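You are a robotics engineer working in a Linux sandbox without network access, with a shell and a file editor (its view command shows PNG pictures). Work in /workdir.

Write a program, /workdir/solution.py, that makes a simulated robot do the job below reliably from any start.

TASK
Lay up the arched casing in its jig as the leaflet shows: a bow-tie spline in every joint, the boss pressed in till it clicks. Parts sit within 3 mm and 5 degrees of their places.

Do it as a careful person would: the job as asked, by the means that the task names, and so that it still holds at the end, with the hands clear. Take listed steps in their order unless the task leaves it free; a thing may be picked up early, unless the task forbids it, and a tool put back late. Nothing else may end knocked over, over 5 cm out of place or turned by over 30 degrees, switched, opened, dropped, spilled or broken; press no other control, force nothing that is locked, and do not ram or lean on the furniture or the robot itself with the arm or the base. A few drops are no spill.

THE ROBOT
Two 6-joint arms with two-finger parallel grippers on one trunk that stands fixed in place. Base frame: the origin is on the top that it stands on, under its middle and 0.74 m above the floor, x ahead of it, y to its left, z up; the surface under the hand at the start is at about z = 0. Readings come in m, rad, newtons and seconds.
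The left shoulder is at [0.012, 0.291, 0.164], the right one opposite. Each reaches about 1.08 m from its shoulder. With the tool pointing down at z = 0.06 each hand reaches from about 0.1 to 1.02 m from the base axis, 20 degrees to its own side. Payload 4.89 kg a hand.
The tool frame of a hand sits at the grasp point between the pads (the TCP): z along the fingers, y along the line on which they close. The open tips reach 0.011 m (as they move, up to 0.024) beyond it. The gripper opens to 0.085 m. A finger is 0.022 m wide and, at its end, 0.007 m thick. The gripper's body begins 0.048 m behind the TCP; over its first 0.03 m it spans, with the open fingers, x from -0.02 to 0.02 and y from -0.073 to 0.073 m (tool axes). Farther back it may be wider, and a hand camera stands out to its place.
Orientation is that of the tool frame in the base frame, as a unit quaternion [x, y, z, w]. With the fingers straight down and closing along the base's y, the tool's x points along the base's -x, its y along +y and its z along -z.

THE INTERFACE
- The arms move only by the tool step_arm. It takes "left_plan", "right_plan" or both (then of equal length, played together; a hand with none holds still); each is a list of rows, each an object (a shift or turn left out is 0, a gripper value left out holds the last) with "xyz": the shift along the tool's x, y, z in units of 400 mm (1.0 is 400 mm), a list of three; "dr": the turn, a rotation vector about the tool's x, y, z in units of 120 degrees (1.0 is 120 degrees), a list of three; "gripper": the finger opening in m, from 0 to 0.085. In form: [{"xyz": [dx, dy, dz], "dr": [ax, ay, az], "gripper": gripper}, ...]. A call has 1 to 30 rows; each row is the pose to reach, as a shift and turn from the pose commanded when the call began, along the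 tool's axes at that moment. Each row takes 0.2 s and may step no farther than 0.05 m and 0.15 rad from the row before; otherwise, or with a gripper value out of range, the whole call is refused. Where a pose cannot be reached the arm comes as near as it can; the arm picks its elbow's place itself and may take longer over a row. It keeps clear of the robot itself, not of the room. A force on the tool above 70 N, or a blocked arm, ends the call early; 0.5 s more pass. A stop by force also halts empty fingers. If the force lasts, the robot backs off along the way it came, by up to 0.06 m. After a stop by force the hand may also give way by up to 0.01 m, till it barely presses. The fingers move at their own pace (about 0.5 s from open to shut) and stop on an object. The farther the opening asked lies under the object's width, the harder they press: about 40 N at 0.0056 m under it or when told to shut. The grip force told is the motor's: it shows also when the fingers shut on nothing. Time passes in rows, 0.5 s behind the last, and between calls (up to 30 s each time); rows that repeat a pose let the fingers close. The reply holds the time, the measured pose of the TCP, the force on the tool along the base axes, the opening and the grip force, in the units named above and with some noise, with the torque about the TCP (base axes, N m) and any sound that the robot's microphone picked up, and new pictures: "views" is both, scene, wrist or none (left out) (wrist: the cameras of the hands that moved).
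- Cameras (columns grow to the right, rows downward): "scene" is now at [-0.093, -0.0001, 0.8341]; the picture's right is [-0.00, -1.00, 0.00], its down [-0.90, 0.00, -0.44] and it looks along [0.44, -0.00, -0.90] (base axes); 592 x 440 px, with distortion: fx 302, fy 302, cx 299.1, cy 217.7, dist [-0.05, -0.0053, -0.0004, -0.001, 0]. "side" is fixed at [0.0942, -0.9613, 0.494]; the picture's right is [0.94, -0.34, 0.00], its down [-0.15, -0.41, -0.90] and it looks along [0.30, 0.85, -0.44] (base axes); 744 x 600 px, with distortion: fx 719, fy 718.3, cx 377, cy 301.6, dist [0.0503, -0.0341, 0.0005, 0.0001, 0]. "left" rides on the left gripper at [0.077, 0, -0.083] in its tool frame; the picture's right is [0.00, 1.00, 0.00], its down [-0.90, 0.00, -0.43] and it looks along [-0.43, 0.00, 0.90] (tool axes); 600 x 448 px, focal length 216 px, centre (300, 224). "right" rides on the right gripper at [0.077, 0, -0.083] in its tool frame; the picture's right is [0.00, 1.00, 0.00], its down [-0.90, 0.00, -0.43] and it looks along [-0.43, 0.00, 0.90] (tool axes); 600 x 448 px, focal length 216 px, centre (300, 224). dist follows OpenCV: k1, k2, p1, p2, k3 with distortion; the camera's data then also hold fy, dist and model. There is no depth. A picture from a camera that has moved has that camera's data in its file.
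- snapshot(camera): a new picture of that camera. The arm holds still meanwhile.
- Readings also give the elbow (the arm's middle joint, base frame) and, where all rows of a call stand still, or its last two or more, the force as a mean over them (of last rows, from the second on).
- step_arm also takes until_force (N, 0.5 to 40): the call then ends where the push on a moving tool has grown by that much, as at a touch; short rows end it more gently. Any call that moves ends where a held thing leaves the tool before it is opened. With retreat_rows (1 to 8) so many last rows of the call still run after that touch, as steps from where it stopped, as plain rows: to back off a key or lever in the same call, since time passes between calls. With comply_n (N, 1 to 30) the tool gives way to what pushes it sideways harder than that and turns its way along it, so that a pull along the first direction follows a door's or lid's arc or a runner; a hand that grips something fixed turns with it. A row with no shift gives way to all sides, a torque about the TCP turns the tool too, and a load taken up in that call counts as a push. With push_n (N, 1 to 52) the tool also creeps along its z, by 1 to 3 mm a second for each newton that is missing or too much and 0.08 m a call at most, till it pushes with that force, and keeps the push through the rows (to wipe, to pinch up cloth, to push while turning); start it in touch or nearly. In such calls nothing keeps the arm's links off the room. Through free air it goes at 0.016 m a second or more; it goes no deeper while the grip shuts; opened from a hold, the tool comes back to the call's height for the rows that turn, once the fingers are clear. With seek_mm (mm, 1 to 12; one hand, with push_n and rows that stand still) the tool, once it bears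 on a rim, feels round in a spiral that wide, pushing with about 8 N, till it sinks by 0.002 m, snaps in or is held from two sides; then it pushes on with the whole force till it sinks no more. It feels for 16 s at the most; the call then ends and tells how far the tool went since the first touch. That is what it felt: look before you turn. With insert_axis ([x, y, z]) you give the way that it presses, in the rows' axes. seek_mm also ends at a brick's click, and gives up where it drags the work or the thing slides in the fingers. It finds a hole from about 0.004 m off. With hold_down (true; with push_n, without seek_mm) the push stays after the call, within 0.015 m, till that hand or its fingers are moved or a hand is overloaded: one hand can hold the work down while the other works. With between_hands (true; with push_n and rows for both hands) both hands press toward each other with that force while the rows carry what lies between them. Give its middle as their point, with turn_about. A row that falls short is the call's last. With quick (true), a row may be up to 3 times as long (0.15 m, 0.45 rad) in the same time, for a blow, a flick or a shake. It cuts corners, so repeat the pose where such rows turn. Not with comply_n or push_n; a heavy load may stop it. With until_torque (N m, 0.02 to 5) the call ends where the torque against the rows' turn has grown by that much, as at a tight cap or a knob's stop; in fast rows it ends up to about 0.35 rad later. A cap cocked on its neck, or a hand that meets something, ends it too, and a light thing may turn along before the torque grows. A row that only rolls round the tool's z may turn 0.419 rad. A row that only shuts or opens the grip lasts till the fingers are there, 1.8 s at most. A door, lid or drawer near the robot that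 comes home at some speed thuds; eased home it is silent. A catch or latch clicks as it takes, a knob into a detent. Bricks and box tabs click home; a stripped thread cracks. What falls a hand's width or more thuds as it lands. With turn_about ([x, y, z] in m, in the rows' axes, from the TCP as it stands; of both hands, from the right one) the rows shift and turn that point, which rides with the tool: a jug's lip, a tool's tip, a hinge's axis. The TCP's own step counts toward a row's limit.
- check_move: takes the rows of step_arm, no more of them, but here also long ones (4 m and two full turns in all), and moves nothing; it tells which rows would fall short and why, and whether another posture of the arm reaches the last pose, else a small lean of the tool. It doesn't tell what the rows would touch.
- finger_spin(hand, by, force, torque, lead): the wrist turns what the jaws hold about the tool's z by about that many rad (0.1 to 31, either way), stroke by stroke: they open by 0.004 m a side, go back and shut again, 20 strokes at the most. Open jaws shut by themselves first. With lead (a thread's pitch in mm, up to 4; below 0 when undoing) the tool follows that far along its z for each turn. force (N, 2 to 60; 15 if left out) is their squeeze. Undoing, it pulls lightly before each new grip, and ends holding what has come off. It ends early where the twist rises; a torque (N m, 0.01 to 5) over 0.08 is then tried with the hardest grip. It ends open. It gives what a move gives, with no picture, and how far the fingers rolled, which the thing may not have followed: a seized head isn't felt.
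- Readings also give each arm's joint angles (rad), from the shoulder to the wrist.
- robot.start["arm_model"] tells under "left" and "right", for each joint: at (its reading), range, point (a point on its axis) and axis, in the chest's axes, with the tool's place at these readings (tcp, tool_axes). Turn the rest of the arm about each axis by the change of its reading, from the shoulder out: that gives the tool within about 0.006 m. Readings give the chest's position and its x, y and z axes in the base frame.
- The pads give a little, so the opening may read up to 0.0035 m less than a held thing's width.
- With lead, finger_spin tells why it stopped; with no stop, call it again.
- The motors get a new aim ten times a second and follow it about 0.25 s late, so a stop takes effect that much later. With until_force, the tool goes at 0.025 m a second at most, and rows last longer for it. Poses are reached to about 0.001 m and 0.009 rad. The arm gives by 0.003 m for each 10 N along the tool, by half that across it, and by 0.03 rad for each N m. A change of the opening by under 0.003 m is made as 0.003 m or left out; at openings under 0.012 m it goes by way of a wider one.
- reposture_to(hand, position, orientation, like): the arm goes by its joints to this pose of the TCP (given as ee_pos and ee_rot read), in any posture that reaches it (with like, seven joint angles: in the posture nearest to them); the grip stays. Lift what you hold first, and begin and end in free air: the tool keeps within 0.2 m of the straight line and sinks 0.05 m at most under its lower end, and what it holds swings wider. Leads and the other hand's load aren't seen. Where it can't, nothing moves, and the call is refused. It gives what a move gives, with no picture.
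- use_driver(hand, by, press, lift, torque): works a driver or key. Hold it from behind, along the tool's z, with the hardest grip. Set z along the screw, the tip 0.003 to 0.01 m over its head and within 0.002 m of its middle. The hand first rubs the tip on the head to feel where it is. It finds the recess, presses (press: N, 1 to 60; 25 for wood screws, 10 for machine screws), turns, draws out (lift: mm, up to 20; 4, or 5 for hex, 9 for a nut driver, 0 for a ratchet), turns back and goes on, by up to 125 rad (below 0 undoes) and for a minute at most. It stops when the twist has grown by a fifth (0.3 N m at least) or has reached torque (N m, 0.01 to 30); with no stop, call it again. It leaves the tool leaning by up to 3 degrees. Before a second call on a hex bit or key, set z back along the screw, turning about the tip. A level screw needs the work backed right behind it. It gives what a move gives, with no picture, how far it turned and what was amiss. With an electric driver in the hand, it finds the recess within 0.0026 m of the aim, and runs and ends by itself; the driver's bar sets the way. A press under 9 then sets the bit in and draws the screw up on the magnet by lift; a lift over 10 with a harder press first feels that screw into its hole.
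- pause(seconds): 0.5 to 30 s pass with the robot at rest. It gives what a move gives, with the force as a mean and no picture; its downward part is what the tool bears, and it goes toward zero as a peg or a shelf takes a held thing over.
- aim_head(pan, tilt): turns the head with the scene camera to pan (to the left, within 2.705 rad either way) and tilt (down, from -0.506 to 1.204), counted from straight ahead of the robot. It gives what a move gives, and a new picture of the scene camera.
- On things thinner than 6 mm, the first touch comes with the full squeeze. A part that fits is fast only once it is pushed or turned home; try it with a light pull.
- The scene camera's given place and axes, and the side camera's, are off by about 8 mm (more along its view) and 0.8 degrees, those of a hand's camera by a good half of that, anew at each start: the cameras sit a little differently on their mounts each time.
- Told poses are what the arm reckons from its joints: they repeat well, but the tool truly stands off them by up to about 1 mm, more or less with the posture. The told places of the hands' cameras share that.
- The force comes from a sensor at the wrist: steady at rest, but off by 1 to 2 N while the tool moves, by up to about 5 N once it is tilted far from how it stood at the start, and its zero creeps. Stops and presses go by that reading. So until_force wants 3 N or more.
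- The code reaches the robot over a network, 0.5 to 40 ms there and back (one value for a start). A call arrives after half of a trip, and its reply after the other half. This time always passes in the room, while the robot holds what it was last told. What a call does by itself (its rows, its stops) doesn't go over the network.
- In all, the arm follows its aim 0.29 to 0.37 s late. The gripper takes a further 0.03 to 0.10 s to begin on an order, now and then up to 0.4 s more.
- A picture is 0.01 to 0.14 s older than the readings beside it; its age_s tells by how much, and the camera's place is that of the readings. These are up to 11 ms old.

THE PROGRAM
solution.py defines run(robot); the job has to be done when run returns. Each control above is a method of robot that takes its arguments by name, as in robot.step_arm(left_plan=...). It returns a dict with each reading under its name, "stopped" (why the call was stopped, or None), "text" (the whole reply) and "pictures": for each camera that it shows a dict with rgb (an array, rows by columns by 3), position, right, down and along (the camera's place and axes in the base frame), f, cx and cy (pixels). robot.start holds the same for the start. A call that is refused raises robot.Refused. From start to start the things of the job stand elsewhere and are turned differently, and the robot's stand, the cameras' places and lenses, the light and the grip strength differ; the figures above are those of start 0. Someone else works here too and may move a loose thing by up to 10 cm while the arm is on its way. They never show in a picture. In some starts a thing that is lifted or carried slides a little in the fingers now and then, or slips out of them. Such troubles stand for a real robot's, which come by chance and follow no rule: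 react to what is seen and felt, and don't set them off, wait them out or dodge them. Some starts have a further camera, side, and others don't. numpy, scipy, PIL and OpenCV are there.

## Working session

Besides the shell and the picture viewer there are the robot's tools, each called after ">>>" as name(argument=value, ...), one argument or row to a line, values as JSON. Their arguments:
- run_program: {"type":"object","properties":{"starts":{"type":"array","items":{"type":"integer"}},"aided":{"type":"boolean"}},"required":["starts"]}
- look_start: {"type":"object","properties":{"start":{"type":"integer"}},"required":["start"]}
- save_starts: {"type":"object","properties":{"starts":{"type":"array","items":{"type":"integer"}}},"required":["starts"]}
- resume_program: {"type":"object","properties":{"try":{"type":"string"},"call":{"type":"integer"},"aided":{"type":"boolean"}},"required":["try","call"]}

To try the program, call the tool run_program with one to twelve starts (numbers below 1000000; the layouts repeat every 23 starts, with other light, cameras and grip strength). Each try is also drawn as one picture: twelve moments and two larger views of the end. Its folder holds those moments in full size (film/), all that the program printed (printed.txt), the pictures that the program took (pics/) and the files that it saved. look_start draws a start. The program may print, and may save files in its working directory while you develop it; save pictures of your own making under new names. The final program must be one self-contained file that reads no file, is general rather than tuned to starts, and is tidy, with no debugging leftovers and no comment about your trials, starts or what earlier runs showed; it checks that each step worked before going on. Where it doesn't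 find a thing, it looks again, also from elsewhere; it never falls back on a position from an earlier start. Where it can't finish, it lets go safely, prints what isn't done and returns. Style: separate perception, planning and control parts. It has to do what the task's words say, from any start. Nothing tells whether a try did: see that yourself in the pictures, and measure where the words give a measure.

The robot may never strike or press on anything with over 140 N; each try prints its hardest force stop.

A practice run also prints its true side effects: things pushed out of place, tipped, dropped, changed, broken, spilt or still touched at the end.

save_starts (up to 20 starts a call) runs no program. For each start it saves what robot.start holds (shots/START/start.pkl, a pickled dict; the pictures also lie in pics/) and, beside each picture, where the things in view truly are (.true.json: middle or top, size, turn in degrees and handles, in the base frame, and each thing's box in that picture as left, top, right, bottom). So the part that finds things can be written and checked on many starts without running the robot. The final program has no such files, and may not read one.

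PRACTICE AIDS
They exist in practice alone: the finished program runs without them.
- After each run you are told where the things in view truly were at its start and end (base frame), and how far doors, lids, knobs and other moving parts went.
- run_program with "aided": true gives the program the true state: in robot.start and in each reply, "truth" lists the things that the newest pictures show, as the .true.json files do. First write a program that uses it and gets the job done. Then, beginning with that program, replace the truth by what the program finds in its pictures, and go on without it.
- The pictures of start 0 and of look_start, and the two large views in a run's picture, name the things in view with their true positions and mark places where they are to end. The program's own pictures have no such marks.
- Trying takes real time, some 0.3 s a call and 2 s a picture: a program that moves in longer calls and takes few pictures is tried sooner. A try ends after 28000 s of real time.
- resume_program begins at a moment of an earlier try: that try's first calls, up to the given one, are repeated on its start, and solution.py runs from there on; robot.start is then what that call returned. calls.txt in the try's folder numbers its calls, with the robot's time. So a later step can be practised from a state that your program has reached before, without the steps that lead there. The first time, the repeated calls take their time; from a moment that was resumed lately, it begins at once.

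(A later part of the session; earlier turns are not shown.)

```bash
cd /workdir; cat src/30_vision.py
```

```text
# ======================================================================================================
# Perception: pictures, edge fits, the search for things, and the map of the table
# ======================================================================================================

GAMMA = 2.2


class View:
    """One picture, with where its camera was and which pixels the robot covers."""

    def __init__(self, picture, mount, blocks):
        rgb = np.ascontiguousarray(picture["rgb"])
        self.focal = np.array([picture["f"], picture.get("fy") or picture["f"]], float)
        self.centre = np.array([picture["cx"], picture["cy"]]) - 0.5
        if picture.get("dist") is not None:
            lens = np.vstack([np.c_[np.diag(self.focal), self.centre], UP])
            rgb = cv2.undistort(rgb, lens, np.array(picture["dist"], float))
        axes = Rotation.from_matrix(np.stack([picture["right"], picture["down"], picture["along"]], 1))
        self.told = rigid(picture["position"], axes.as_rotvec())
        self.pose = self.told @ mount
        self.size = np.array(rgb.shape[1::-1])
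        self.light = (rgb.astype(np.float32) + 10) ** GAMMA
        self.colour = np.log(cv2.GaussianBlur(rgb.astype(np.float32), (0, 0), 0.8) + 5)
        self.warmth = self.colour[..., 0] - self.colour[..., 2]
        robot = self.outline(blocks)
        robot[:2], robot[-2:], robot[:, :2], robot[:, -2:] = 1, 1, 1, 1
        self.covered = grown(robot, 2)

    @property
    def eye(self):
        return self.pose[:3, 3]

    def to_pixels(self, in_camera):
        return self.centre + self.focal * in_camera[..., :2] / np.maximum(in_camera[..., 2:], 1e-3)

    def project(self, points):
        return self.to_pixels(apply(inv(self.pose), points))

    def on_plane(self, pixels, z):
        """Where the rays through these pixels meet the level plane at z (far away if they do not)."""
        rays = np.c_[(pixels - self.centre) / self.focal, np.ones(len(pixels))] @ self.pose[:3, :3].T
        return self.eye + rays * (z - self.eye[2]) / np.minimum(rays[:, 2:], -1e-3)

    def sample(self, image, pixels, outside):
        at = np.round(np.clip(pixels, -1, self.size)).astype(int)
        inside = ((at >= 0) & (at < self.size)).all(-1)
        return np.where(inside, image[at[..., 1] * inside, at[..., 0] * inside], outside)

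    def resample(self, image, points):
        """What an image of this view shows at a grid of points in the room."""
        return cv2.remap(image.astype(np.float32), self.project(points).astype(np.float32), None, cv2.INTER_LINEAR)

    def outline(self, blocks):
        """The mask of the pixels that these convex blocks cover."""
        mask, near = np.zeros(self.size[::-1], np.uint8), 0.02
        for corners in blocks:
            corners = apply(inv(self.pose), corners)
            front, behind = corners[corners[:, 2] > near], corners[corners[:, 2] <= near, None]
            if len(front):
                cuts = front + (behind - front) * (front[:, 2:] - near) / (front[:, 2:] - behind[..., 2:])
                fill(mask, self.to_pixels(np.vstack([front, cuts.reshape(-1, 3)])), 1)
        return mask

    def table_warmth(self):
        """The commonest of the bluish colours, or None if there is little blue to be seen."""
        counts, levels = np.histogram(self.warmth[~self.covered & (self.colour[..., 2] > 4)], 40, (-0.8, 0))
        warm = np.median(self.warmth[self.warmth > np.percentile(self.warmth, 90)])
        counts = np.convolve(counts, [1, 2, 1], "same") * (levels[1:] < warm - 0.5)
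        peaks = np.flatnonzero((counts > max(8000, 0.3 * counts.max())) & (counts >= np.roll(counts, -1)))
        return levels[peaks[0]] + 0.01 if len(peaks) else None


Matches = namedtuple("Matches", "points pixels normals strength")


def match_edges(view, shape, in_camera, others, reach):
    """Pair points on a shape's visible edges with the nearest clear edges of the picture."""
    ends = apply(in_camera, shape.edges)
    ahead = (ends[..., 2] > 0.02).all(1)
    ends = view.to_pixels(ends)
    counts = np.minimum(np.round(norm(ends[:, 1] - ends[:, 0], axis=1) / 3.5), 120).astype(int) * ahead
    edge = np.repeat(np.arange(len(counts)), counts)
    share = (np.arange(len(edge)) - np.repeat(np.cumsum(counts) - counts, counts) + 0.7) / (counts[edge] + 0.4)
    points = shape.edges[edge, 0] + share[:, None] * (shape.edges[edge, 1] - shape.edges[edge, 0])
    pixels = view.to_pixels(apply(in_camera, points))
    seen = ~view.sample(view.covered, pixels, True)
    for other, other_in_camera in [(shape, in_camera)] + [(o.shape, inv(view.pose) @ o.pose) for o in others]:
        back = inv(other_in_camera)
        seen[seen] = ~other.hides(apply(back @ in_camera, points[seen]), back[:3, 3])
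    points, pixels, along = points[seen], pixels[seen], unit(ends[edge[seen], 1] - ends[edge[seen], 0])
    normals = along[:, ::-1] * [-1, 1]
    if not len(points):
        return Matches(points, pixels, normals, np.zeros(0))

    offsets, stretch = np.arange(-reach - 1, reach + 1.1, 0.5), np.arange(-1.5, 1.6)
    grid = (pixels[:, None, None] + normals[:, None, None] * offsets[:, None, None]
            + along[:, None, None] * stretch[:, None]).astype(np.float32).reshape(len(points), -1, 2)
    light = cv2.remap(view.light, grid, None, cv2.INTER_CUBIC, borderMode=cv2.BORDER_REPLICATE)
    light = np.maximum(light.reshape(len(points), len(offsets), -1, 3).mean(2), 100)
    # Blur acts on linear light, so an edge is placed in that; how clear it is shows better in compressed tones.
    slope, contrast = (norm(tones[:, 2:] - tones[:, :-2], axis=2) for tones in (light, 10 * light ** (0.5 / GAMMA)))
    before, here, after, contrast = slope[:, :-2], slope[:, 1:-1], slope[:, 2:], contrast[:, 1:-1]
    merit = contrast * ((here >= after) & (here > before)) * np.exp(-2 * (offsets[2:-2] / reach) ** 2)
    best = np.arange(len(points)), merit.argmax(1)
    bend = np.minimum(before[best] - 2 * here[best] + after[best], -1e-6)
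    found = offsets[2:-2][best[1]] + np.clip(0.25 * (before[best] - after[best]) / bend, -0.5, 0.5)
    strength = np.clip((contrast[best] - 1) / 4, 0, 1) * (merit[best] > 0)
    return Matches(points, pixels + normals * found[:, None], normals, strength)


def fit_edges(sights, arrange, spread, reaches):
    """Find the parameters that lay shapes' edges on the edges in pictures.

    sights: (view, shape, things that may hide it); arrange(x) gives each shape's pose in its camera's frame;
    spread: how far from zero each parameter is expected to be. Returns them and the share of edges confirmed.
    """
    spread, x = np.array(spread, float), np.zeros(len(spread))
    for reach in reaches:
        matches = [match_edges(view, shape, pose, others, reach)
                   for (view, shape, others), pose in zip(sights, arrange(x * spread))]
        strength = np.concatenate([m.strength for m in matches])
        if len(strength) < 12:
            return x * spread, 0.0

        def misses(at):
            return np.concatenate([((view.to_pixels(apply(pose, m.points)) - m.pixels) * m.normals).sum(1)
                                   for (view, _, _), pose, m in zip(sights, arrange(at * spread), matches)])

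        miss, step = misses(x), np.zeros(len(x))
        slopes = np.stack([misses(x + nudge) - miss for nudge in 0.01 * np.eye(len(x))], 1) / 0.01
        for tolerance in np.geomspace(reach / 2, reach / 5, 6):
            weighted = slopes.T * strength / (1 + ((miss + slopes @ step) / tolerance) ** 2)
            step = -np.linalg.solve(weighted @ slopes + np.eye(len(x)), weighted @ miss + x)
        x = x + step
    return x * spread, float(np.mean(strength * np.exp(-(2 * misses(x) / reaches[-1]) ** 2)))


FREE_SPREAD = [0.003, 0.003, 0.003, 0.08, 0.08, 0.08]


def level_spread(shift, turn):
    return [shift, shift, 1e-4, 1e-4, 1e-4, turn]


def search_reaches(view, point, slack):
    """Narrowing search distances in pixels, for edges near a point that may be off by slack."""
    pixel = apply(inv(view.pose), point[None])[0, 2] / view.focal[0]
    finest = np.clip(0.0013 / pixel, 2, 3.5)
    reaches = np.geomspace(np.clip(slack / pixel, finest + 0.5, 16), finest, 3 + int(slack > 0.003))
    return np.r_[reaches, finest]


def fit_group(view, group, others, pivot, spread, slack):
    """The common move of some things that fits a picture best, and the share of their edges confirmed.

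    The spread is that of shifts along and turns about the axes of the pivot, which is a pose.
    """
    def move(x):
        return pivot @ rigid(x[:3], x[3:]) @ inv(pivot)

    to_camera = inv(view.pose)
    sights = [(view, thing.shape, [other for other in group + others if other is not thing]) for thing in group]
    x, support = fit_edges(sights, lambda x: [to_camera @ move(x) @ thing.pose for thing in group],
                           spread, search_reaches(view, pivot[:3, 3], slack))
    return move(x), support


def fit_thing(view, thing, others, spread, slack, axes=np.eye(4)):
    """The pose near a thing's assumed one that fits a picture best, and the share of its edges confirmed."""
    move, support = fit_group(view, [thing], others, moved(axes, thing.middle - axes[:3, 3]), spread, slack)
    return move @ thing.pose, support


def grown(mask, pixels):
    """A mask widened by some pixels, or narrowed if they are negative."""
    change = cv2.dilate if pixels > 0 else cv2.erode
    return change(mask.astype(np.uint8), np.ones((2 * abs(pixels) + 1,) * 2, np.uint8)) > 0


def yaws_of(shape, rest):
    """The yaws to try for a shape that lies in one of its ways."""
    return np.arange(0, 2 * np.pi / (len(shape.turns) if rest is shape.rests[0] else 1) - 0.01, 7.5 * DEG)


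def plane_grid(low, high, cell, z):
    return np.stack(np.meshgrid(np.arange(low[0], high[0], cell), np.arange(low[1], high[1], cell), [z]), -1)[:, :, 0]


def silhouette_guesses(view, signed, blob, shape, rests, cell):
    """Poses whose silhouettes match a blob in a map of thing (+1), ground (-1) and unknown (0), best first.

    The map and the silhouettes are compared on the level plane through the thing's middle.
    """
    level = shape.centre[2]
    patch = view.on_plane(np.argwhere(blob)[:, ::-1], level)[:, :2]
    low, high = patch.min(0) - shape.radius - 0.02, patch.max(0) + shape.radius + 0.02
    window = view.resample(signed, plane_grid(low, high, cell, level))
    guesses = []
    for rest in rests:
        scored = []
        for yaw in yaws_of(shape, rest):
            thing = Thing(shape, flat(yaw=yaw) @ rest)
            thing.pose = moved(thing.pose, np.r_[(low + high) / 2 - thing.middle[:2], 0])
            shadows = [view.on_plane(view.project(corners), level)[:, :2] / cell for corners in thing.blocks]
            corner = np.vstack(shadows).min(0) - 4
            size = np.ceil(np.vstack(shadows).max(0) + 5 - corner).astype(int)[::-1]
            if (size >= window.shape).any():
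                continue
            inside = np.zeros(size, np.uint8)
            for shadow in shadows:
                fill(inside, shadow - corner, 1)
            ring, inside = grown(inside, 3) & (inside == 0), grown(inside, -1)
            template = (inside / inside.sum() - ring / ring.sum()).astype(np.float32) / 2
            _, score, _, best = cv2.minMaxLoc(cv2.matchTemplate(window, template, cv2.TM_CCORR))
            scored.append((score, moved(thing.pose, np.r_[low + (best - corner) * cell, 0])))
        guesses += peaks_of(scored)
    return sorted(guesses, key=lambda guess: -guess[0])


def peaks_of(scored):
    """Of scored guesses that go round in yaw, those that beat their neighbours."""
    scores = np.array([score for score, _ in scored])
    peaks = (scores >= np.roll(scores, 1)) & (scores >= np.roll(scores, -1))
    return [guess for guess, peak in zip(scored, peaks) if peak]


def outline_guesses(view, known, centre, shape, rest, floor):
    """Scored poses near a point at which a shape's top edges lie on edges that the known things do not explain.

    Directions are compared as complex numbers with the angle doubled, so that it does not matter which side is darker.
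    """
    cell, half = 0.001, 0.1 + shape.radius
    explained = view.covered.astype(np.uint8)
    for thing in known:
        ends = np.clip(view.project(apply(thing.pose, thing.shape.edges)), -5000, 5000)
        cv2.polylines(explained, np.round(ends).astype(np.int32), False, 1, 2)
    edges = apply(rest, shape.edges)
    edges = edges[edges[..., 2].min(1) > edges[..., 2].max() - 0.009]
    grid = plane_grid(centre - half, centre + half, cell, floor + edges[..., 2].mean())
    down, right = np.gradient(view.resample(view.colour, grid), axis=(0, 1))
    field = ((right + 1j * down) ** 2).sum(2)
    field *= (view.resample(1 - explained, grid) > 0.5) / (np.abs(field) + 0.03 ** 2)
    field = cv2.GaussianBlur(np.dstack([field.real, field.imag]).astype(np.float32), (0, 0), 1.2)

    ends = edges[..., 0] + 1j * edges[..., 1]
    ends = ends[np.abs(ends[:, 1] - ends[:, 0]) > cell]
    strokes = [np.linspace(a, b, int(abs(b - a) / cell)) for a, b in ends]
    points = np.concatenate(strokes)
    normals = np.repeat(-np.exp(2j * np.angle(ends[:, 1] - ends[:, 0])), [len(stroke) for stroke in strokes])
    middle, scored = int(np.abs(points).max() / cell) + 1, []
    for yaw in yaws_of(shape, rest):
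        at, values = points * np.exp(1j * yaw) / cell + middle * (1 + 1j), normals * np.exp(2j * yaw) / len(points)
        template = np.zeros((2 * middle + 1, 2 * middle + 1, 2), np.float32)
        np.add.at(template, tuple(np.round([at.imag, at.real]).astype(int)), np.c_[values.real, values.imag])
        _, score, _, best = cv2.minMaxLoc(cv2.matchTemplate(field, template, cv2.TM_CCORR))
        scored.append((score, flat(*(centre[:2] - half + (np.array(best) + middle) * cell), floor, yaw) @ rest))
    return peaks_of(scored)


def silhouette_check(view, signed, thing):
    """Of a thing's silhouette: the share that can be judged, the share of that which is ground,
    and the share of its surroundings into which it might go on (wood, or hidden by the robot or the frame)."""
    outline = view.outline(thing.blocks)
    within, ring = signed[grown(outline, -1)], grown(outline, 4) & ~grown(outline, 1)
    if not within.any():
        return 0.0, 0.0, 0.0
    corners = view.project(thing.corners)
    in_frame = min(1.0, outline.sum() / cv2.contourArea(cv2.convexHull(corners.astype(np.float32))) + 0.15)
    clutter = np.mean((signed[ring] > 0) + 0.5 * view.covered[ring])
    return in_frame * np.mean(within != 0), np.mean(within[within != 0] < 0), clutter


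def blobs_of(mask, least):
    """The connected regions of a mask, largest first."""
    count, labels, stats, _ = cv2.connectedComponentsWithStats(
        cv2.morphologyEx(mask.astype(np.uint8), cv2.MORPH_OPEN, np.ones((3, 3), np.uint8)))
    return [labels == k for k in 1 + np.argsort(-stats[1:, cv2.CC_STAT_AREA]) if stats[k, cv2.CC_STAT_AREA] >= least]


def find_table(view, table_warmth):
    """The corners of the blue table top."""
    blue = blobs_of((view.warmth < table_warmth + 0.12) & ~view.covered & (view.colour[..., 2] > 3.6), 1500)
    if not blue:
        return None
    points = view.on_plane(np.argwhere(np.any(blue, 0))[::7, ::-1], 0)[:, :2]
    return cv2.boxPoints(cv2.minAreaRect(points[norm(points, axis=1) < 1.1].astype(np.float32)))


def find_jig(view, table_warmth, table):
    """The jig, as the plate-sized patch of wood on the table, the way round that its recess fits."""
    on_table = view.outline([at_height(table, 0)]) > 0
    signed = np.clip((view.warmth - table_warmth - 0.5) / 0.15, -1, 1) * ~view.covered
    fits = []
    for blob in blobs_of((signed > 0) & on_table, 2500)[:2]:
        for score, pose in silhouette_guesses(view, signed, blob, JIG, JIG.rests, 0.005)[:2]:
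            if score > 0.6:
                fits.append(fit_thing(view, Thing(JIG, pose), [], [0.02, 0.02, 0.01, 0.01, 0.01, 0.1], 0.03))
    if not fits:
        return None
    pose = max(fits, key=lambda fit: fit[1])[0]
    level = view.on_plane(view.project(apply(pose, JIG_TOP * np.array([[0, 0, 1], [0.1 / JIG_TOP, 0, 1]]))), JIG_TOP)
    return Thing(JIG, flat(*level[0, :2], 0, np.arctan2(*(level[1] - level[0])[1::-1])))


def find_leaflet(view, table_warmth, table):
    """The leaflet, as the pale leaning board whose lower borders stand against the blue of the table."""
    excess = view.warmth - table_warmth
    pale = (np.abs(excess - 0.35) < 0.2) & (view.colour[..., 1] > np.median(view.colour[..., 1]))
    signed = cv2.GaussianBlur((pale.astype(np.float32) - (excess < 0.13)) * ~view.covered, (0, 0), 1.5)

    def border(inset):
        slope = unit(LEAFLET.corners[1] - LEAFLET.corners[0])
        foot = [np.array([x, 0, 0]) + inset * slope for x in np.linspace(-0.19, 0.19, 16)]
        return np.array(foot + [np.array([side * (0.21 - inset), 0, 0]) + up * slope
                                for side in (-1, 1) for up in np.linspace(0.02, 0.14, 8)])

    def score(places):
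        poses = np.array([flat(x, y, 0, yaw) for x, y, yaw in places])
        inside, outside = (view.sample(signed, view.project(apply(poses, border(inset))), 0) for inset in (0.01, -0.01))
        return (inside - outside).mean(1) / 2

    (near, right), (far, left) = table.min(0), table.max(0)
    places = np.array(list(itertools.product(np.arange(near, far, 0.012), np.arange(right + 0.2, left - 0.2, 0.02),
                                             np.arange(-110, -69, 5) * DEG)))
    for step in ((0.004, 0.006, 1.5 * DEG), (0.0015, 0.002, 0.5 * DEG)):
        places = places[score(places).argmax()] + np.array(list(itertools.product(range(-4, 5), repeat=3))) * step
    x, y, yaw = places[score(places).argmax()]
    return Thing(LEAFLET, flat(x, y, 0, yaw)) if score(places).max() > 0.4 else None


def calibrate(views, mount, jig, jig_spread, reaches):
    """How a camera sits on its mount, and where the jig is, from pictures of the jig."""
    def results(x):
        return mount @ rigid(x[:3], x[3:6]), jig.pose @ flat(x[6], x[7], 0, x[8])

    def arrange(x):
        seat, pose = results(x)
        return [inv(view.told @ seat) @ pose for view in views]

    spread = [0.006] * 3 + [0.01] * 3 + [jig_spread, jig_spread, 2 * jig_spread]
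    x, support = fit_edges([(view, JIG, []) for view in views], arrange, spread, reaches)
    return *results(x), support


def measure_hold(view, tool, shape, hold, width):
    """How a carried part sits in the fingers, as the tool's pose in its frame; None if it cannot be made out."""
    closing = tool[:3, 1]
    down = unit(closing * closing[2] - UP)
    axes = np.eye(4)
    axes[:3, :3] = np.c_[np.cross(closing, down), closing, down]
    pads = tool @ flat(z=tip_reach(width) - 0.008)

    def fit(sag, swing, spread, slack):
        guess = moved(pads @ rigid(turn=(0, swing, 0)) @ inv(pads) @ tool @ inv(hold), sag * down)
        pose, support = fit_thing(view, Thing(shape, guess), [], spread, slack, axes)
        return support, inv(pose) @ tool

    steady = fit(0, 0, [0.0004, 0.0002, 0.0004, 0.003, 0.005, 0.005], 0.0015)
    sagged = [fit(sag, 0, [0.0003, 0.0002, 0.002, 0.003, 0.005, 0.005], 0.002) for sag in (0.002, 0.005, 0.008)]
    swung = [fit(sag, swing, [0.002, 0.0003, 0.002, 0.005, 0.06, 0.02], 0.003)
             for sag in (0, 0.004) for swing in (0, 0.12, -0.12, 0.25, -0.25)]
    doubts = [0] + [0.05] * len(sagged) + [0.3] * len(swung)
    (support, found), _ = max(zip([steady] + sagged + swung, doubts), key=lambda pair: pair[0][0] - pair[1])
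    return found if support > 0.35 else None
```

```bash
cd /workdir; cat src/40_world.py src/60_control.py src/90_dev.py
```

```text
CLOSE_VIEW = 0.25


def in_good_sight(eye, points):
    """Whether points on the table are near enough, and seen steeply enough, to tell parts apart."""
    rays = eye - points
    return (norm(rays, axis=-1) < 0.5) & (unit(rays)[..., 2] > 0.55)


def footprint_distance(thing, points):
    """How far points are from a thing's bounding box, seen from above."""
    local = apply(inv(thing.pose), points * [1, 1, 0] + thing.middle * UP)
    return norm(local - np.clip(local, thing.shape.low, thing.shape.high), axis=1)


class World:
    """What is known of the table: the jig, the leaflet, the parts, and where parts may still hide.

    loose: the parts that are not seated; strays: wood that was seen but not recognised; upset: the shapes
    of which a part may have fallen over; spots: points on the table, with the doubt that a part lies there.
    """

    def __init__(self, table, jig, leaflet):
        self.table, self.jig, self.leaflet = table, jig, leaflet
        self.slots, self.loose, self.strays, self.upset = make_slots(), [], [], set()
        self.blue = {}
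        spots = plane_grid(table.min(0), table.max(0), 0.01, 0.0).reshape(-1, 3)
        self.spots = spots[[cv2.pointPolygonTest(table, tuple(spot[:2]), True) > 0.02 for spot in spots]]
        self.doubt = np.ones(len(self.spots))
        self.bare = np.zeros(len(self.spots), bool)

    def place_of(self, slot):
        return self.jig.pose @ slot.pose

    def placed(self):
        return [slot.part for slot in self.slots if slot.part]

    def things(self, without=None):
        return [thing for thing in [self.jig] + self.placed() + self.loose if thing is not without]

    def lacking(self):
        """The shapes of which fewer are known than the job needs."""
        return [shape for shape in PART_SHAPES if sum(part.shape is shape for part in self.loose)
                < sum(slot.shape is shape and not slot.part for slot in self.slots)]

    def rests_of(self, shape):
        return shape.rests if shape in self.upset else shape.rests[:1]

    def same_part(self, part):
        """A part as it is known now, turned like its earlier record; None unless seen there from close by."""
        for other in self.loose:
            if other.shape is part.shape and other.seen_from < CLOSE_VIEW and norm(other.middle - part.middle) < 0.012:
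                other.pose = min((other.pose @ flat(yaw=turn) for turn in part.shape.turns),
                                 key=lambda pose: norm(turn_between(pose, part.pose)))
                if norm(turn_between(other.pose, part.pose)) < 20 * DEG:
                    return other
        return None

    # ---- parts on the table --------------------------------------------------------------------------

    def signed_map(self, view, camera):
        """Per pixel: +1 for wood on the table, -1 for the bare table, 0 where the bare table cannot show."""
        blue = view.table_warmth()
        if blue is not None:
            self.blue.setdefault(camera, []).append(blue)
        if camera not in self.blue:
            return np.zeros_like(view.warmth)
        fixtures = [corners for thing in [self.jig, self.leaflet] + self.placed() for corners in thing.blocks]
        hidden = view.covered | (view.outline([at_height(self.table, 0)]) == 0) | grown(view.outline(fixtures), 2)
        signed = np.clip((view.warmth - np.median(self.blue[camera]) - 0.25) / 0.1, -1, 1)
        return (signed * ~hidden).astype(np.float32)

    def unexplained(self, view, signed, slack):
        known = view.outline([corners for part in self.loose for corners in part.blocks])
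        return signed * ~grown(known, slack)

    def read_overview(self, view):
        """Renew from a head picture where unknown parts may lie."""
        signed = self.unexplained(view, self.signed_map(view, "scene"), 6)
        wood, blue = (cv2.blur((sign * signed > 0.3).astype(np.float32), (7, 7)) for sign in (1, -1))
        pixels = view.project(self.spots)
        self.bare = view.sample(blue, pixels, 0) > 0.97
        self.doubt = np.where(view.sample(wood, pixels, 0) > 0.1, 10, np.where(self.bare, 0.02, 1.0))
        for thing in self.things() + [self.leaflet]:
            self.doubt[footprint_distance(thing, self.spots) < 0.005] = 0

    def read_close_view(self, view, hand):
        """Follow the known parts in a hand's picture, and add those that are new."""
        signed = self.signed_map(view, hand)
        for part in list(self.loose):
            self._follow(view, signed, part)
        self.strays = []
        waiting = blobs_of(self.unexplained(view, signed, 3) > 0.3, 40)
        while waiting:
            blob = waiting.pop(0)
            patch = view.on_plane(np.argwhere(blob)[:, ::-1], 0.012)
            extent = np.ptp(patch, axis=0).max()
            if not 0.012 < extent < 0.3 or not in_good_sight(view.eye, patch.mean(0)):
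                continue
            part = self._identify(view, signed, blob, [shape for shape in PART_SHAPES if shape.radius < extent])
            if part:
                self.loose = [other for other in self.loose if norm(other.middle - part.middle) > 0.018] + [part]
                waiting += blobs_of(blob & (self.unexplained(view, signed, 3) > 0.3), 60)
            elif np.median(signed[blob]) > 0.9:
                self.strays.append(block(cv2.convexHull(patch[:, :2].astype(np.float32))[:, 0], 0, HEAD_TOP))
        seen = view.sample(signed, view.project(self.spots), 0) * in_good_sight(view.eye, self.spots)
        self.bare = (self.bare | (seen < -0.5)) & (seen < 0.5)
        self.doubt[seen < -0.5] *= 0.01
        self.doubt[seen > 0] *= 0.5
        for part in self.loose:
            self.doubt[footprint_distance(part, self.spots) < 0.01] = 0

    def _follow(self, view, signed, part):
        """Measure a known part anew if this picture allows it, and forget it if it is no longer there."""
        judged, ground, _ = silhouette_check(view, signed, part)
        distance = norm(part.middle - view.eye)
        in_sight = in_good_sight(view.eye, part.middle)
        against_table = in_sight and judged > 0.6 and not part.raised
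        uncovered = view.sample(view.covered, view.project(part.corners), True).mean() < 0.2
        if against_table and distance < max(1.2 * part.seen_from, CLOSE_VIEW):
            self.loose.remove(part)
            alike = [shape for shape in PART_SHAPES if 0.6 < shape.radius / part.shape.radius < 1.6]
            found = self._identify(view, signed, view.outline(part.blocks) > 0, alike, part)
            if found or (judged < 0.85 and ground < 0.15):
                self.loose.append(found or part)
        elif judged > 0.3 and ground > (0.45 if against_table else 0.8):
            self.loose.remove(part)
        elif in_sight and distance < CLOSE_VIEW and uncovered:
            spread = FREE_SPREAD if part.raised else level_spread(0.002, 0.06)
            pose, support = fit_thing(view, part, self.things(part), spread, 0.004)
            if support > 0.5:
                part.pose, part.seen_from = pose, distance
            elif part.raised and support < 0.35:
                self.loose.remove(part)

    def _identify(self, view, signed, blob, shapes, expected=None):
        """The part on the table that best explains a blob, if any does."""
        signed = self.unexplained(view, signed, 1)
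        guesses = [(score, shape, pose) for shape in shapes for score, pose
                   in silhouette_guesses(view, signed, blob, shape, self.rests_of(shape), shape.radius / 25)[:4]]
        guesses.sort(key=lambda guess: -guess[0])
        parts = [Thing(shape, pose) for score, shape, pose in guesses[:6] if score > max(0.5, guesses[0][0] - 0.15)]
        best, best_mark = None, 0.45
        for part in parts + ([Thing(expected.shape, expected.pose)] if expected else []):
            part.pose, support = fit_thing(view, part, self.things(), level_spread(0.004, 0.12), 0.005)
            part.seen_from = norm(part.middle - view.eye)
            judged, ground, clutter = silhouette_check(view, signed, part)
            mark = support - 2 * ground - 0.5 * clutter - 0.08 * (not part.upright)
            plain = judged > 0.5 if expected else judged > 0.65 and clutter < 0.15 + 3 * part.shape.radius
            if mark > best_mark and plain and blob[view.outline(part.blocks) > 0].any():
                best, best_mark = part, mark
        return best

    # ---- parts in and on the jig ---------------------------------------------------------------------

    def find_on_jig(self, view, shape, centre):
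        """Look near a point for a part that lies on the jig or against it, where colour does not set it off."""
        guesses = [(score, Thing(shape, pose), floor) for rest in self.rests_of(shape)
                   for floor in (0, JIG_TOP, JIG_FLOOR + THICK)
                   for score, pose in outline_guesses(view, self.things(), centre, shape, rest, floor)]
        best, best_support = None, 0.6
        for score, part, floor in sorted(guesses, key=lambda guess: -guess[0])[:16]:
            if score > 0.2 and np.abs(self._levels_under(part.corners) - floor).min() < 0.01:
                for _ in range(2):
                    part.pose, support = fit_thing(view, part, self.things(), FREE_SPREAD, 0.004)
                if support > best_support and all(norm(part.middle - other.middle) > 0.012 for other in self.things()):
                    best, best_support = part, support
        if best:
            self.loose.append(best)

    def _levels_under(self, points):
        return np.max([(footprint_distance(thing, points) < 0.001) * thing.corners[:, 2].max()
                       for thing in [self.jig] + self.placed()], 0)

    def register(self, view, slot):
        """How far the jig appears moved in this view, judged near a slot by its edges and the parts in it."""
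        move, support = fit_group(view, [self.jig] + self.placed(), self.loose, flat(*self.place_of(slot)[:3, 3]),
                                  [0.001, 0.001, 0.0005, 0.0015, 0.0015, 0.003], 0.002)
        return move if support > 0.3 else None

    def goal_for(self, view, slot, carried):
        """Where a part has to go as this view has it: its slot, shifted to suit the parts that it joins."""
        move = self.register(view, slot)
        if move is None:
            return None
        place = move @ self.place_of(slot)
        others = [Thing(thing.shape, move @ thing.pose) for thing in self.things()] + [carried]
        shifts = []
        for mate in slot.mates:
            guess = Thing(mate.shape, move @ mate.part.pose)
            pose, support = fit_thing(view, guess, others, level_spread(0.0003, 0.004), 0.0015)
            if support > 0.3:
                mate.part.pose = inv(move) @ pose
            joint = blend(slot.pose, mate.pose, 0.7) if slot.shape is SEGMENT else slot.pose
            seen = inv(place) @ move @ mate.part.pose @ inv(mate.pose) @ joint
            shifts.append(seen[:3, 3] - (inv(slot.pose) @ joint)[:3, 3])
        shift = np.mean(shifts, 0) if shifts else np.zeros(3)
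        return place @ (along_arch(shift[0]) if slot.shape is SEGMENT else flat(*shift[:2]))

    def inspect(self, view, slot, felt):
        """The part near a slot as this view shows it, or None; and whether it sits there properly.

        felt: the pose at which the hand left it.
        """
        move = self.register(view, slot)
        if move is None:
            return None, False
        others = [Thing(thing.shape, move @ thing.pose) for thing in self.things(slot.part)]
        place = self.place_of(slot)
        slid = [move @ place @ along_arch(by) for by in (0.003, -0.003) if slot.shape is SEGMENT]
        fits = [fit_thing(view, Thing(slot.shape, guess), others, [0.001, 0.001, 0.0005, 0.01, 0.01, 0.02], 0.003)
                for guess in [move @ place, felt] + slid]
        pose, support = max(fits, key=lambda fit: fit[1] + 0.04 * (fit is fits[0]))
        if support < 0.35:
            return None, False
        part = Thing(slot.shape, inv(move) @ pose, norm(pose[:3, 3] - view.eye))
        askew = turn_between(place, part.pose) * [1, 1, slot.shape is not BOSS]
        return part, norm(part.pose[:3, 3] - place[:3, 3]) < 0.002 and norm(askew) < 3 * DEG

# ======================================================================================================
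# Control: turning poses into the robot's rows
# ======================================================================================================

class Driver:
    """Moves the hands through given tool poses, and keeps what they were last told and what was heard."""
    SHIFT_UNIT, TURN_UNIT, ROWS_PER_CALL = 0.4, 120 * DEG, 20

    def __init__(self, robot):
        self.robot, self.reading, self.sounds = robot, robot.start, []
        self.told = {hand: self.tool(hand) for hand in HANDS}

    def tool(self, hand):
        return rigid(self.reading[f"{hand}_ee_pos"], Rotation.from_quat(self.reading[f"{hand}_ee_rot"]).as_rotvec())

    def posture(self, hand):
        return posture_for(hand, self.tool(hand))

    def gap(self, hand):
        return float(np.clip(self.reading[f"{hand}_finger_gap"], 0, WIDEST))

    def holding(self, hand):
        return self.gap(hand) > 0.006 and self.reading[f"{hand}_gripper_force"] > 5

    def picture(self, camera):
        return self.robot.snapshot(camera=camera)["pictures"][camera]

    def aim_head(self, pan, tilt):
        return self.robot.aim_head(pan=pan, tilt=tilt)["pictures"]["scene"]

    def can_reach(self, hand, tools):
        return "fall short" not in self.robot.check_move(**self._plan(hand, tools))["text"]

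    def _plan(self, hand, tools, gap=None):
        rows = [{"xyz": (np.round((inv(self.told[hand]) @ tool)[:3, 3], 4) / self.SHIFT_UNIT).tolist(),
                 "dr": (turn_between(self.told[hand], tool) / self.TURN_UNIT).tolist()} for tool in tools]
        return {f"{hand}_plan": rows if gap is None else [dict(row, gripper=float(gap)) for row in rows]}

    def _steps(self, hand, goals, step):
        """Poses that lead straight from goal to goal, no more than a step apart."""
        tools = [self.told[hand]]
        for goal in goals:
            start = tools[-1]
            rows = int(max(norm(goal[:3, 3] - start[:3, 3]) / step, norm(turn_between(start, goal)) / 0.148)) + 1
            tools += [blend(start, goal, (k + 1) / rows) for k in range(rows)]
        return tools[1:]

    def move(self, hand, goals, step=0.02, gap=None, **options):
        """Go straight from pose to pose, at most a step per row; True if the last was reached without a stop."""
        tools = self._steps(hand, goals, step)
        for first in range(0, len(tools), self.ROWS_PER_CALL):
            rows = tools[first:first + self.ROWS_PER_CALL]
            self.reading = self.robot.step_arm(**self._plan(hand, rows, gap), **options)
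            self.sounds += re.findall(r"snap|click|pop", "".join(re.findall(r"heard:.*", self.reading["text"])))
            tool = self.tool(hand)
            arrived = norm(tool[:3, 3] - rows[-1][:3, 3]) < 0.004 and norm(turn_between(tool, rows[-1])) < 0.04
            if self.reading["stopped"] or not arrived:
                self.told[hand] = tool
                return False
            self.told[hand] = blend(rows[-1], tool, 0.25)
        return True

    def align(self, hand, goal):
        """Go to a nearby pose, and correct what the arm misses it by."""
        self.move(hand, [goal])
        for _ in range(2):
            miss = goal[:3, 3] - self.tool(hand)[:3, 3]
            if norm(miss[:2]) < 0.0006 or norm(miss) > 0.004:
                break
            self.move(hand, [moved(self.told[hand], 0.6 * miss)])

    def fingers(self, hand, gap):
        """Open or shut the fingers, again if a stop halts them; returns the opening that they come to."""
        if not self.move(hand, [self.told[hand]], gap=gap):
            self.move(hand, [self.told[hand]], gap=gap)
        return self.gap(hand)

    def press(self, hand, force, rows=4, slide=None, **options):
        """Push straight down with a force for some rows, and then keep the push through a slide, if one is given."""
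        tool = self.told[hand]
        goals = [tool] * rows + ([] if slide is None else [moved(tool, slide)])
        self.move(hand, goals, 0.01, push_n=force, insert_axis=(-tool[2, :3]).tolist(), **options)
        self.told[hand] = self.tool(hand)



# ---------------------------------------------------------------- development recorder (not in the final file)
import pickle, sys, time, traceback
np.set_printoptions(precision=1, suppress=True, linewidth=200)
_LOG, _CALLS, _LINES = [], [0], []


def _say(*a):
    line = ' '.join(str(x) for x in (f'#{_CALLS[0]}',) + a)
    _LINES.append(line)
    if _ECHO[0]: print(line, flush=True)
_ECHO = [False]
_SABOTAGE = 0


def _pose(T):
    return f"({T[0,3]*1000:.1f},{T[1,3]*1000:.1f},{T[2,3]*1000:.1f} yaw{np.degrees(np.arctan2(T[1,0],T[0,0])):.1f} tilt{np.degrees(np.arccos(np.clip(abs(T[2,2]),0,1))):.1f})"


def _d(a, b):
    return f"{(inv(a) @ b)[:3,3]*1000}mm {np.degrees(turn_between(a, b))}deg"


class _Rec:
    def __init__(s, r):
        s.r, s.start, s.Refused, s.last = r, r.start, r.Refused, r.start
        s.rng = np.random.default_rng(int(r.start['pictures']['scene']['rgb'].sum()))
        _LOG.append(('start', {}, s._strip(r.start)))

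    @staticmethod
    def _strip(rep):
        out = dict(rep)
        out['pictures'] = {c: dict(p, rgb=cv2.imencode('.png', np.ascontiguousarray(p['rgb']))[1]) for c, p in (rep.get('pictures') or {}).items()}
        return out

    def __getattr__(s, name):
        def call(**kw):
            _CALLS[0] += 1
            if name == 'step_arm' and _SABOTAGE and not _ECHO[0] and len(kw) == 1:
                (key, rows), = kw.items(); h = key[:-5]; last = s.last
                if last[h + '_gripper_force'] > 10 and last[h + '_finger_gap'] > 0.008 and len(rows) > 3 and last[h + '_ee_pos'][2] > 0.07 and s.rng.random() < _SABOTAGE:
                    n = max(1, len(rows) - int(s.rng.integers(0, 6))); _say('SABOTAGE'); _TROUBLE.append('SAB')
                    kw = {key: rows[:n - 1] + [dict(rows[n - 1], gripper=0.085), dict(rows[n - 1], gripper=0.085), dict(rows[n - 1], gripper=0.0), dict(rows[n - 1], gripper=0.0)]}
            rep = getattr(s.r, name)(**kw)
            if name == 'step_arm': s.last = rep
            if not _ECHO[0]: _LOG.append((name, kw, s._strip(rep)))
            extra = [l for l in rep['text'].split('\n') if l and not l.startswith(('left_', 'right_', 'chest', 'head', 'clock', 'right joints', 'left joints', 'stops so far'))]
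            if name == 'step_arm' and (extra or rep['stopped']) or name == 'check_move' and 'short' in rep['text']:
                h = 'left' if 'left_plan' in kw else 'right'
                _say('   ', name, {k: v for k, v in kw.items() if 'plan' not in k and k != 'insert_axis'}, [e.replace('the force on the tool changed by as much as was asked', 'TOUCH').split('; the commanded')[0] for e in extra], rep.get(h + '_ee_pos'), rep.get(h + '_ft_force'), rep.get(h + '_finger_gap'))
            return rep
        return call


def _spy(owner, name, show, before=None):
    f = owner[name] if isinstance(owner, dict) else getattr(owner, name)
    def g(*a, **k):
        if before and before(*a, **k): _say(before(*a, **k))
        r = f(*a, **k)
        t = show and show(r, *a, **k)
        if t: _say(t)
        return r
    if isinstance(owner, dict): owner[name] = g
    else: setattr(owner, name, g)


_G = globals()
_spy(_G, 'calibrate', lambda r, v, m, j, s, reaches: reaches[0] < 6 and f"calibrate n{len(v)} {_d(np.eye(4), r[0])} jig {_pose(r[1])} support {r[2]:.2f}")
_spy(_G, 'measure_hold', lambda r, v, t, s, h, w: f"  hold {'NONE' if r is None else _d(h, r)}")
_spy(World, 'goal_for', lambda r, w, v, s, c: f"  goal {'NONE' if r is None else _d(w.jig.pose @ s.pose, r)}")
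_spy(World, 'inspect', lambda r, w, v, s, g: f"  inspect {s.name} {'NONE' if r[0] is None else _d(w.jig.pose @ s.pose, r[0].pose)} {r[1]}")
_spy(Scout, 'look', lambda r, j: f"  look {j.hand} {len(j.world.loose)} known, lacking {[s.name for s in j.world.lacking()]} strays {len(j.world.strays)}")
_spy(Joiner, 'choose', lambda r, j, s: f"{r[1].kind.upper()} {r[0].shape.name} {_pose(r[0].pose)} {r[1].hand} w{r[1].width} cost {r[1].cost:.1f} lean {np.degrees(np.arccos(min(1, -(r[0].pose @ r[1].hold)[2, 2]))):.0f} -> {_pose(r[1].goal)}")
_spy(Joiner, 'insert', lambda r, j, s, g, h: f"  insert {r} {_d(g, j.driver.tool(j.hand) @ inv(h))}")
_spy(Joiner, 'fill', None, lambda j, s: f"== {s.name} t={j.driver.reading['clock']}")
_spy(Joiner, 'set_down', None, lambda j, g: f"  set down at {_pose(g)}")
_spy(Scout, 'travel', lambda r, *a, **k: not r and '  TRAVEL FAILED')
_spy(Scout, 'find_missing', None, lambda j, p: j.world.lacking() and f"FIND MISSING {[s.name for s in j.world.lacking()]} {p}")
_spy(World, 'find_on_jig', lambda r, w, v, s, c: f"  on jig {s.name}: {s not in w.lacking() and _pose(w.loose[-1].pose)}")
_TROUBLE = []
def _setback(s, text): _say('SETBACK', text); _TROUBLE.append(f'#{_CALLS[0]} {text}'); Exception.__init__(s, text)
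Setback.__init__ = _setback
_run = run


def run(robot):
    t0 = time.time()
    try:
        _run(_Rec(robot))
    except Exception:
        _say(traceback.format_exc()); print(traceback.format_exc()[-1200:])
    finally:
        if not _ECHO[0]:
            pickle.dump(_LOG, open('calls.pkl', 'wb'))
            open('log.txt', 'w').write('\n'.join(_LINES) + '\n')
            print(_CALLS[0], 'calls', round(time.time() - t0), 's real', round(time.process_time()), 's cpu', '; '.join(_TROUBLE)[:600])
```

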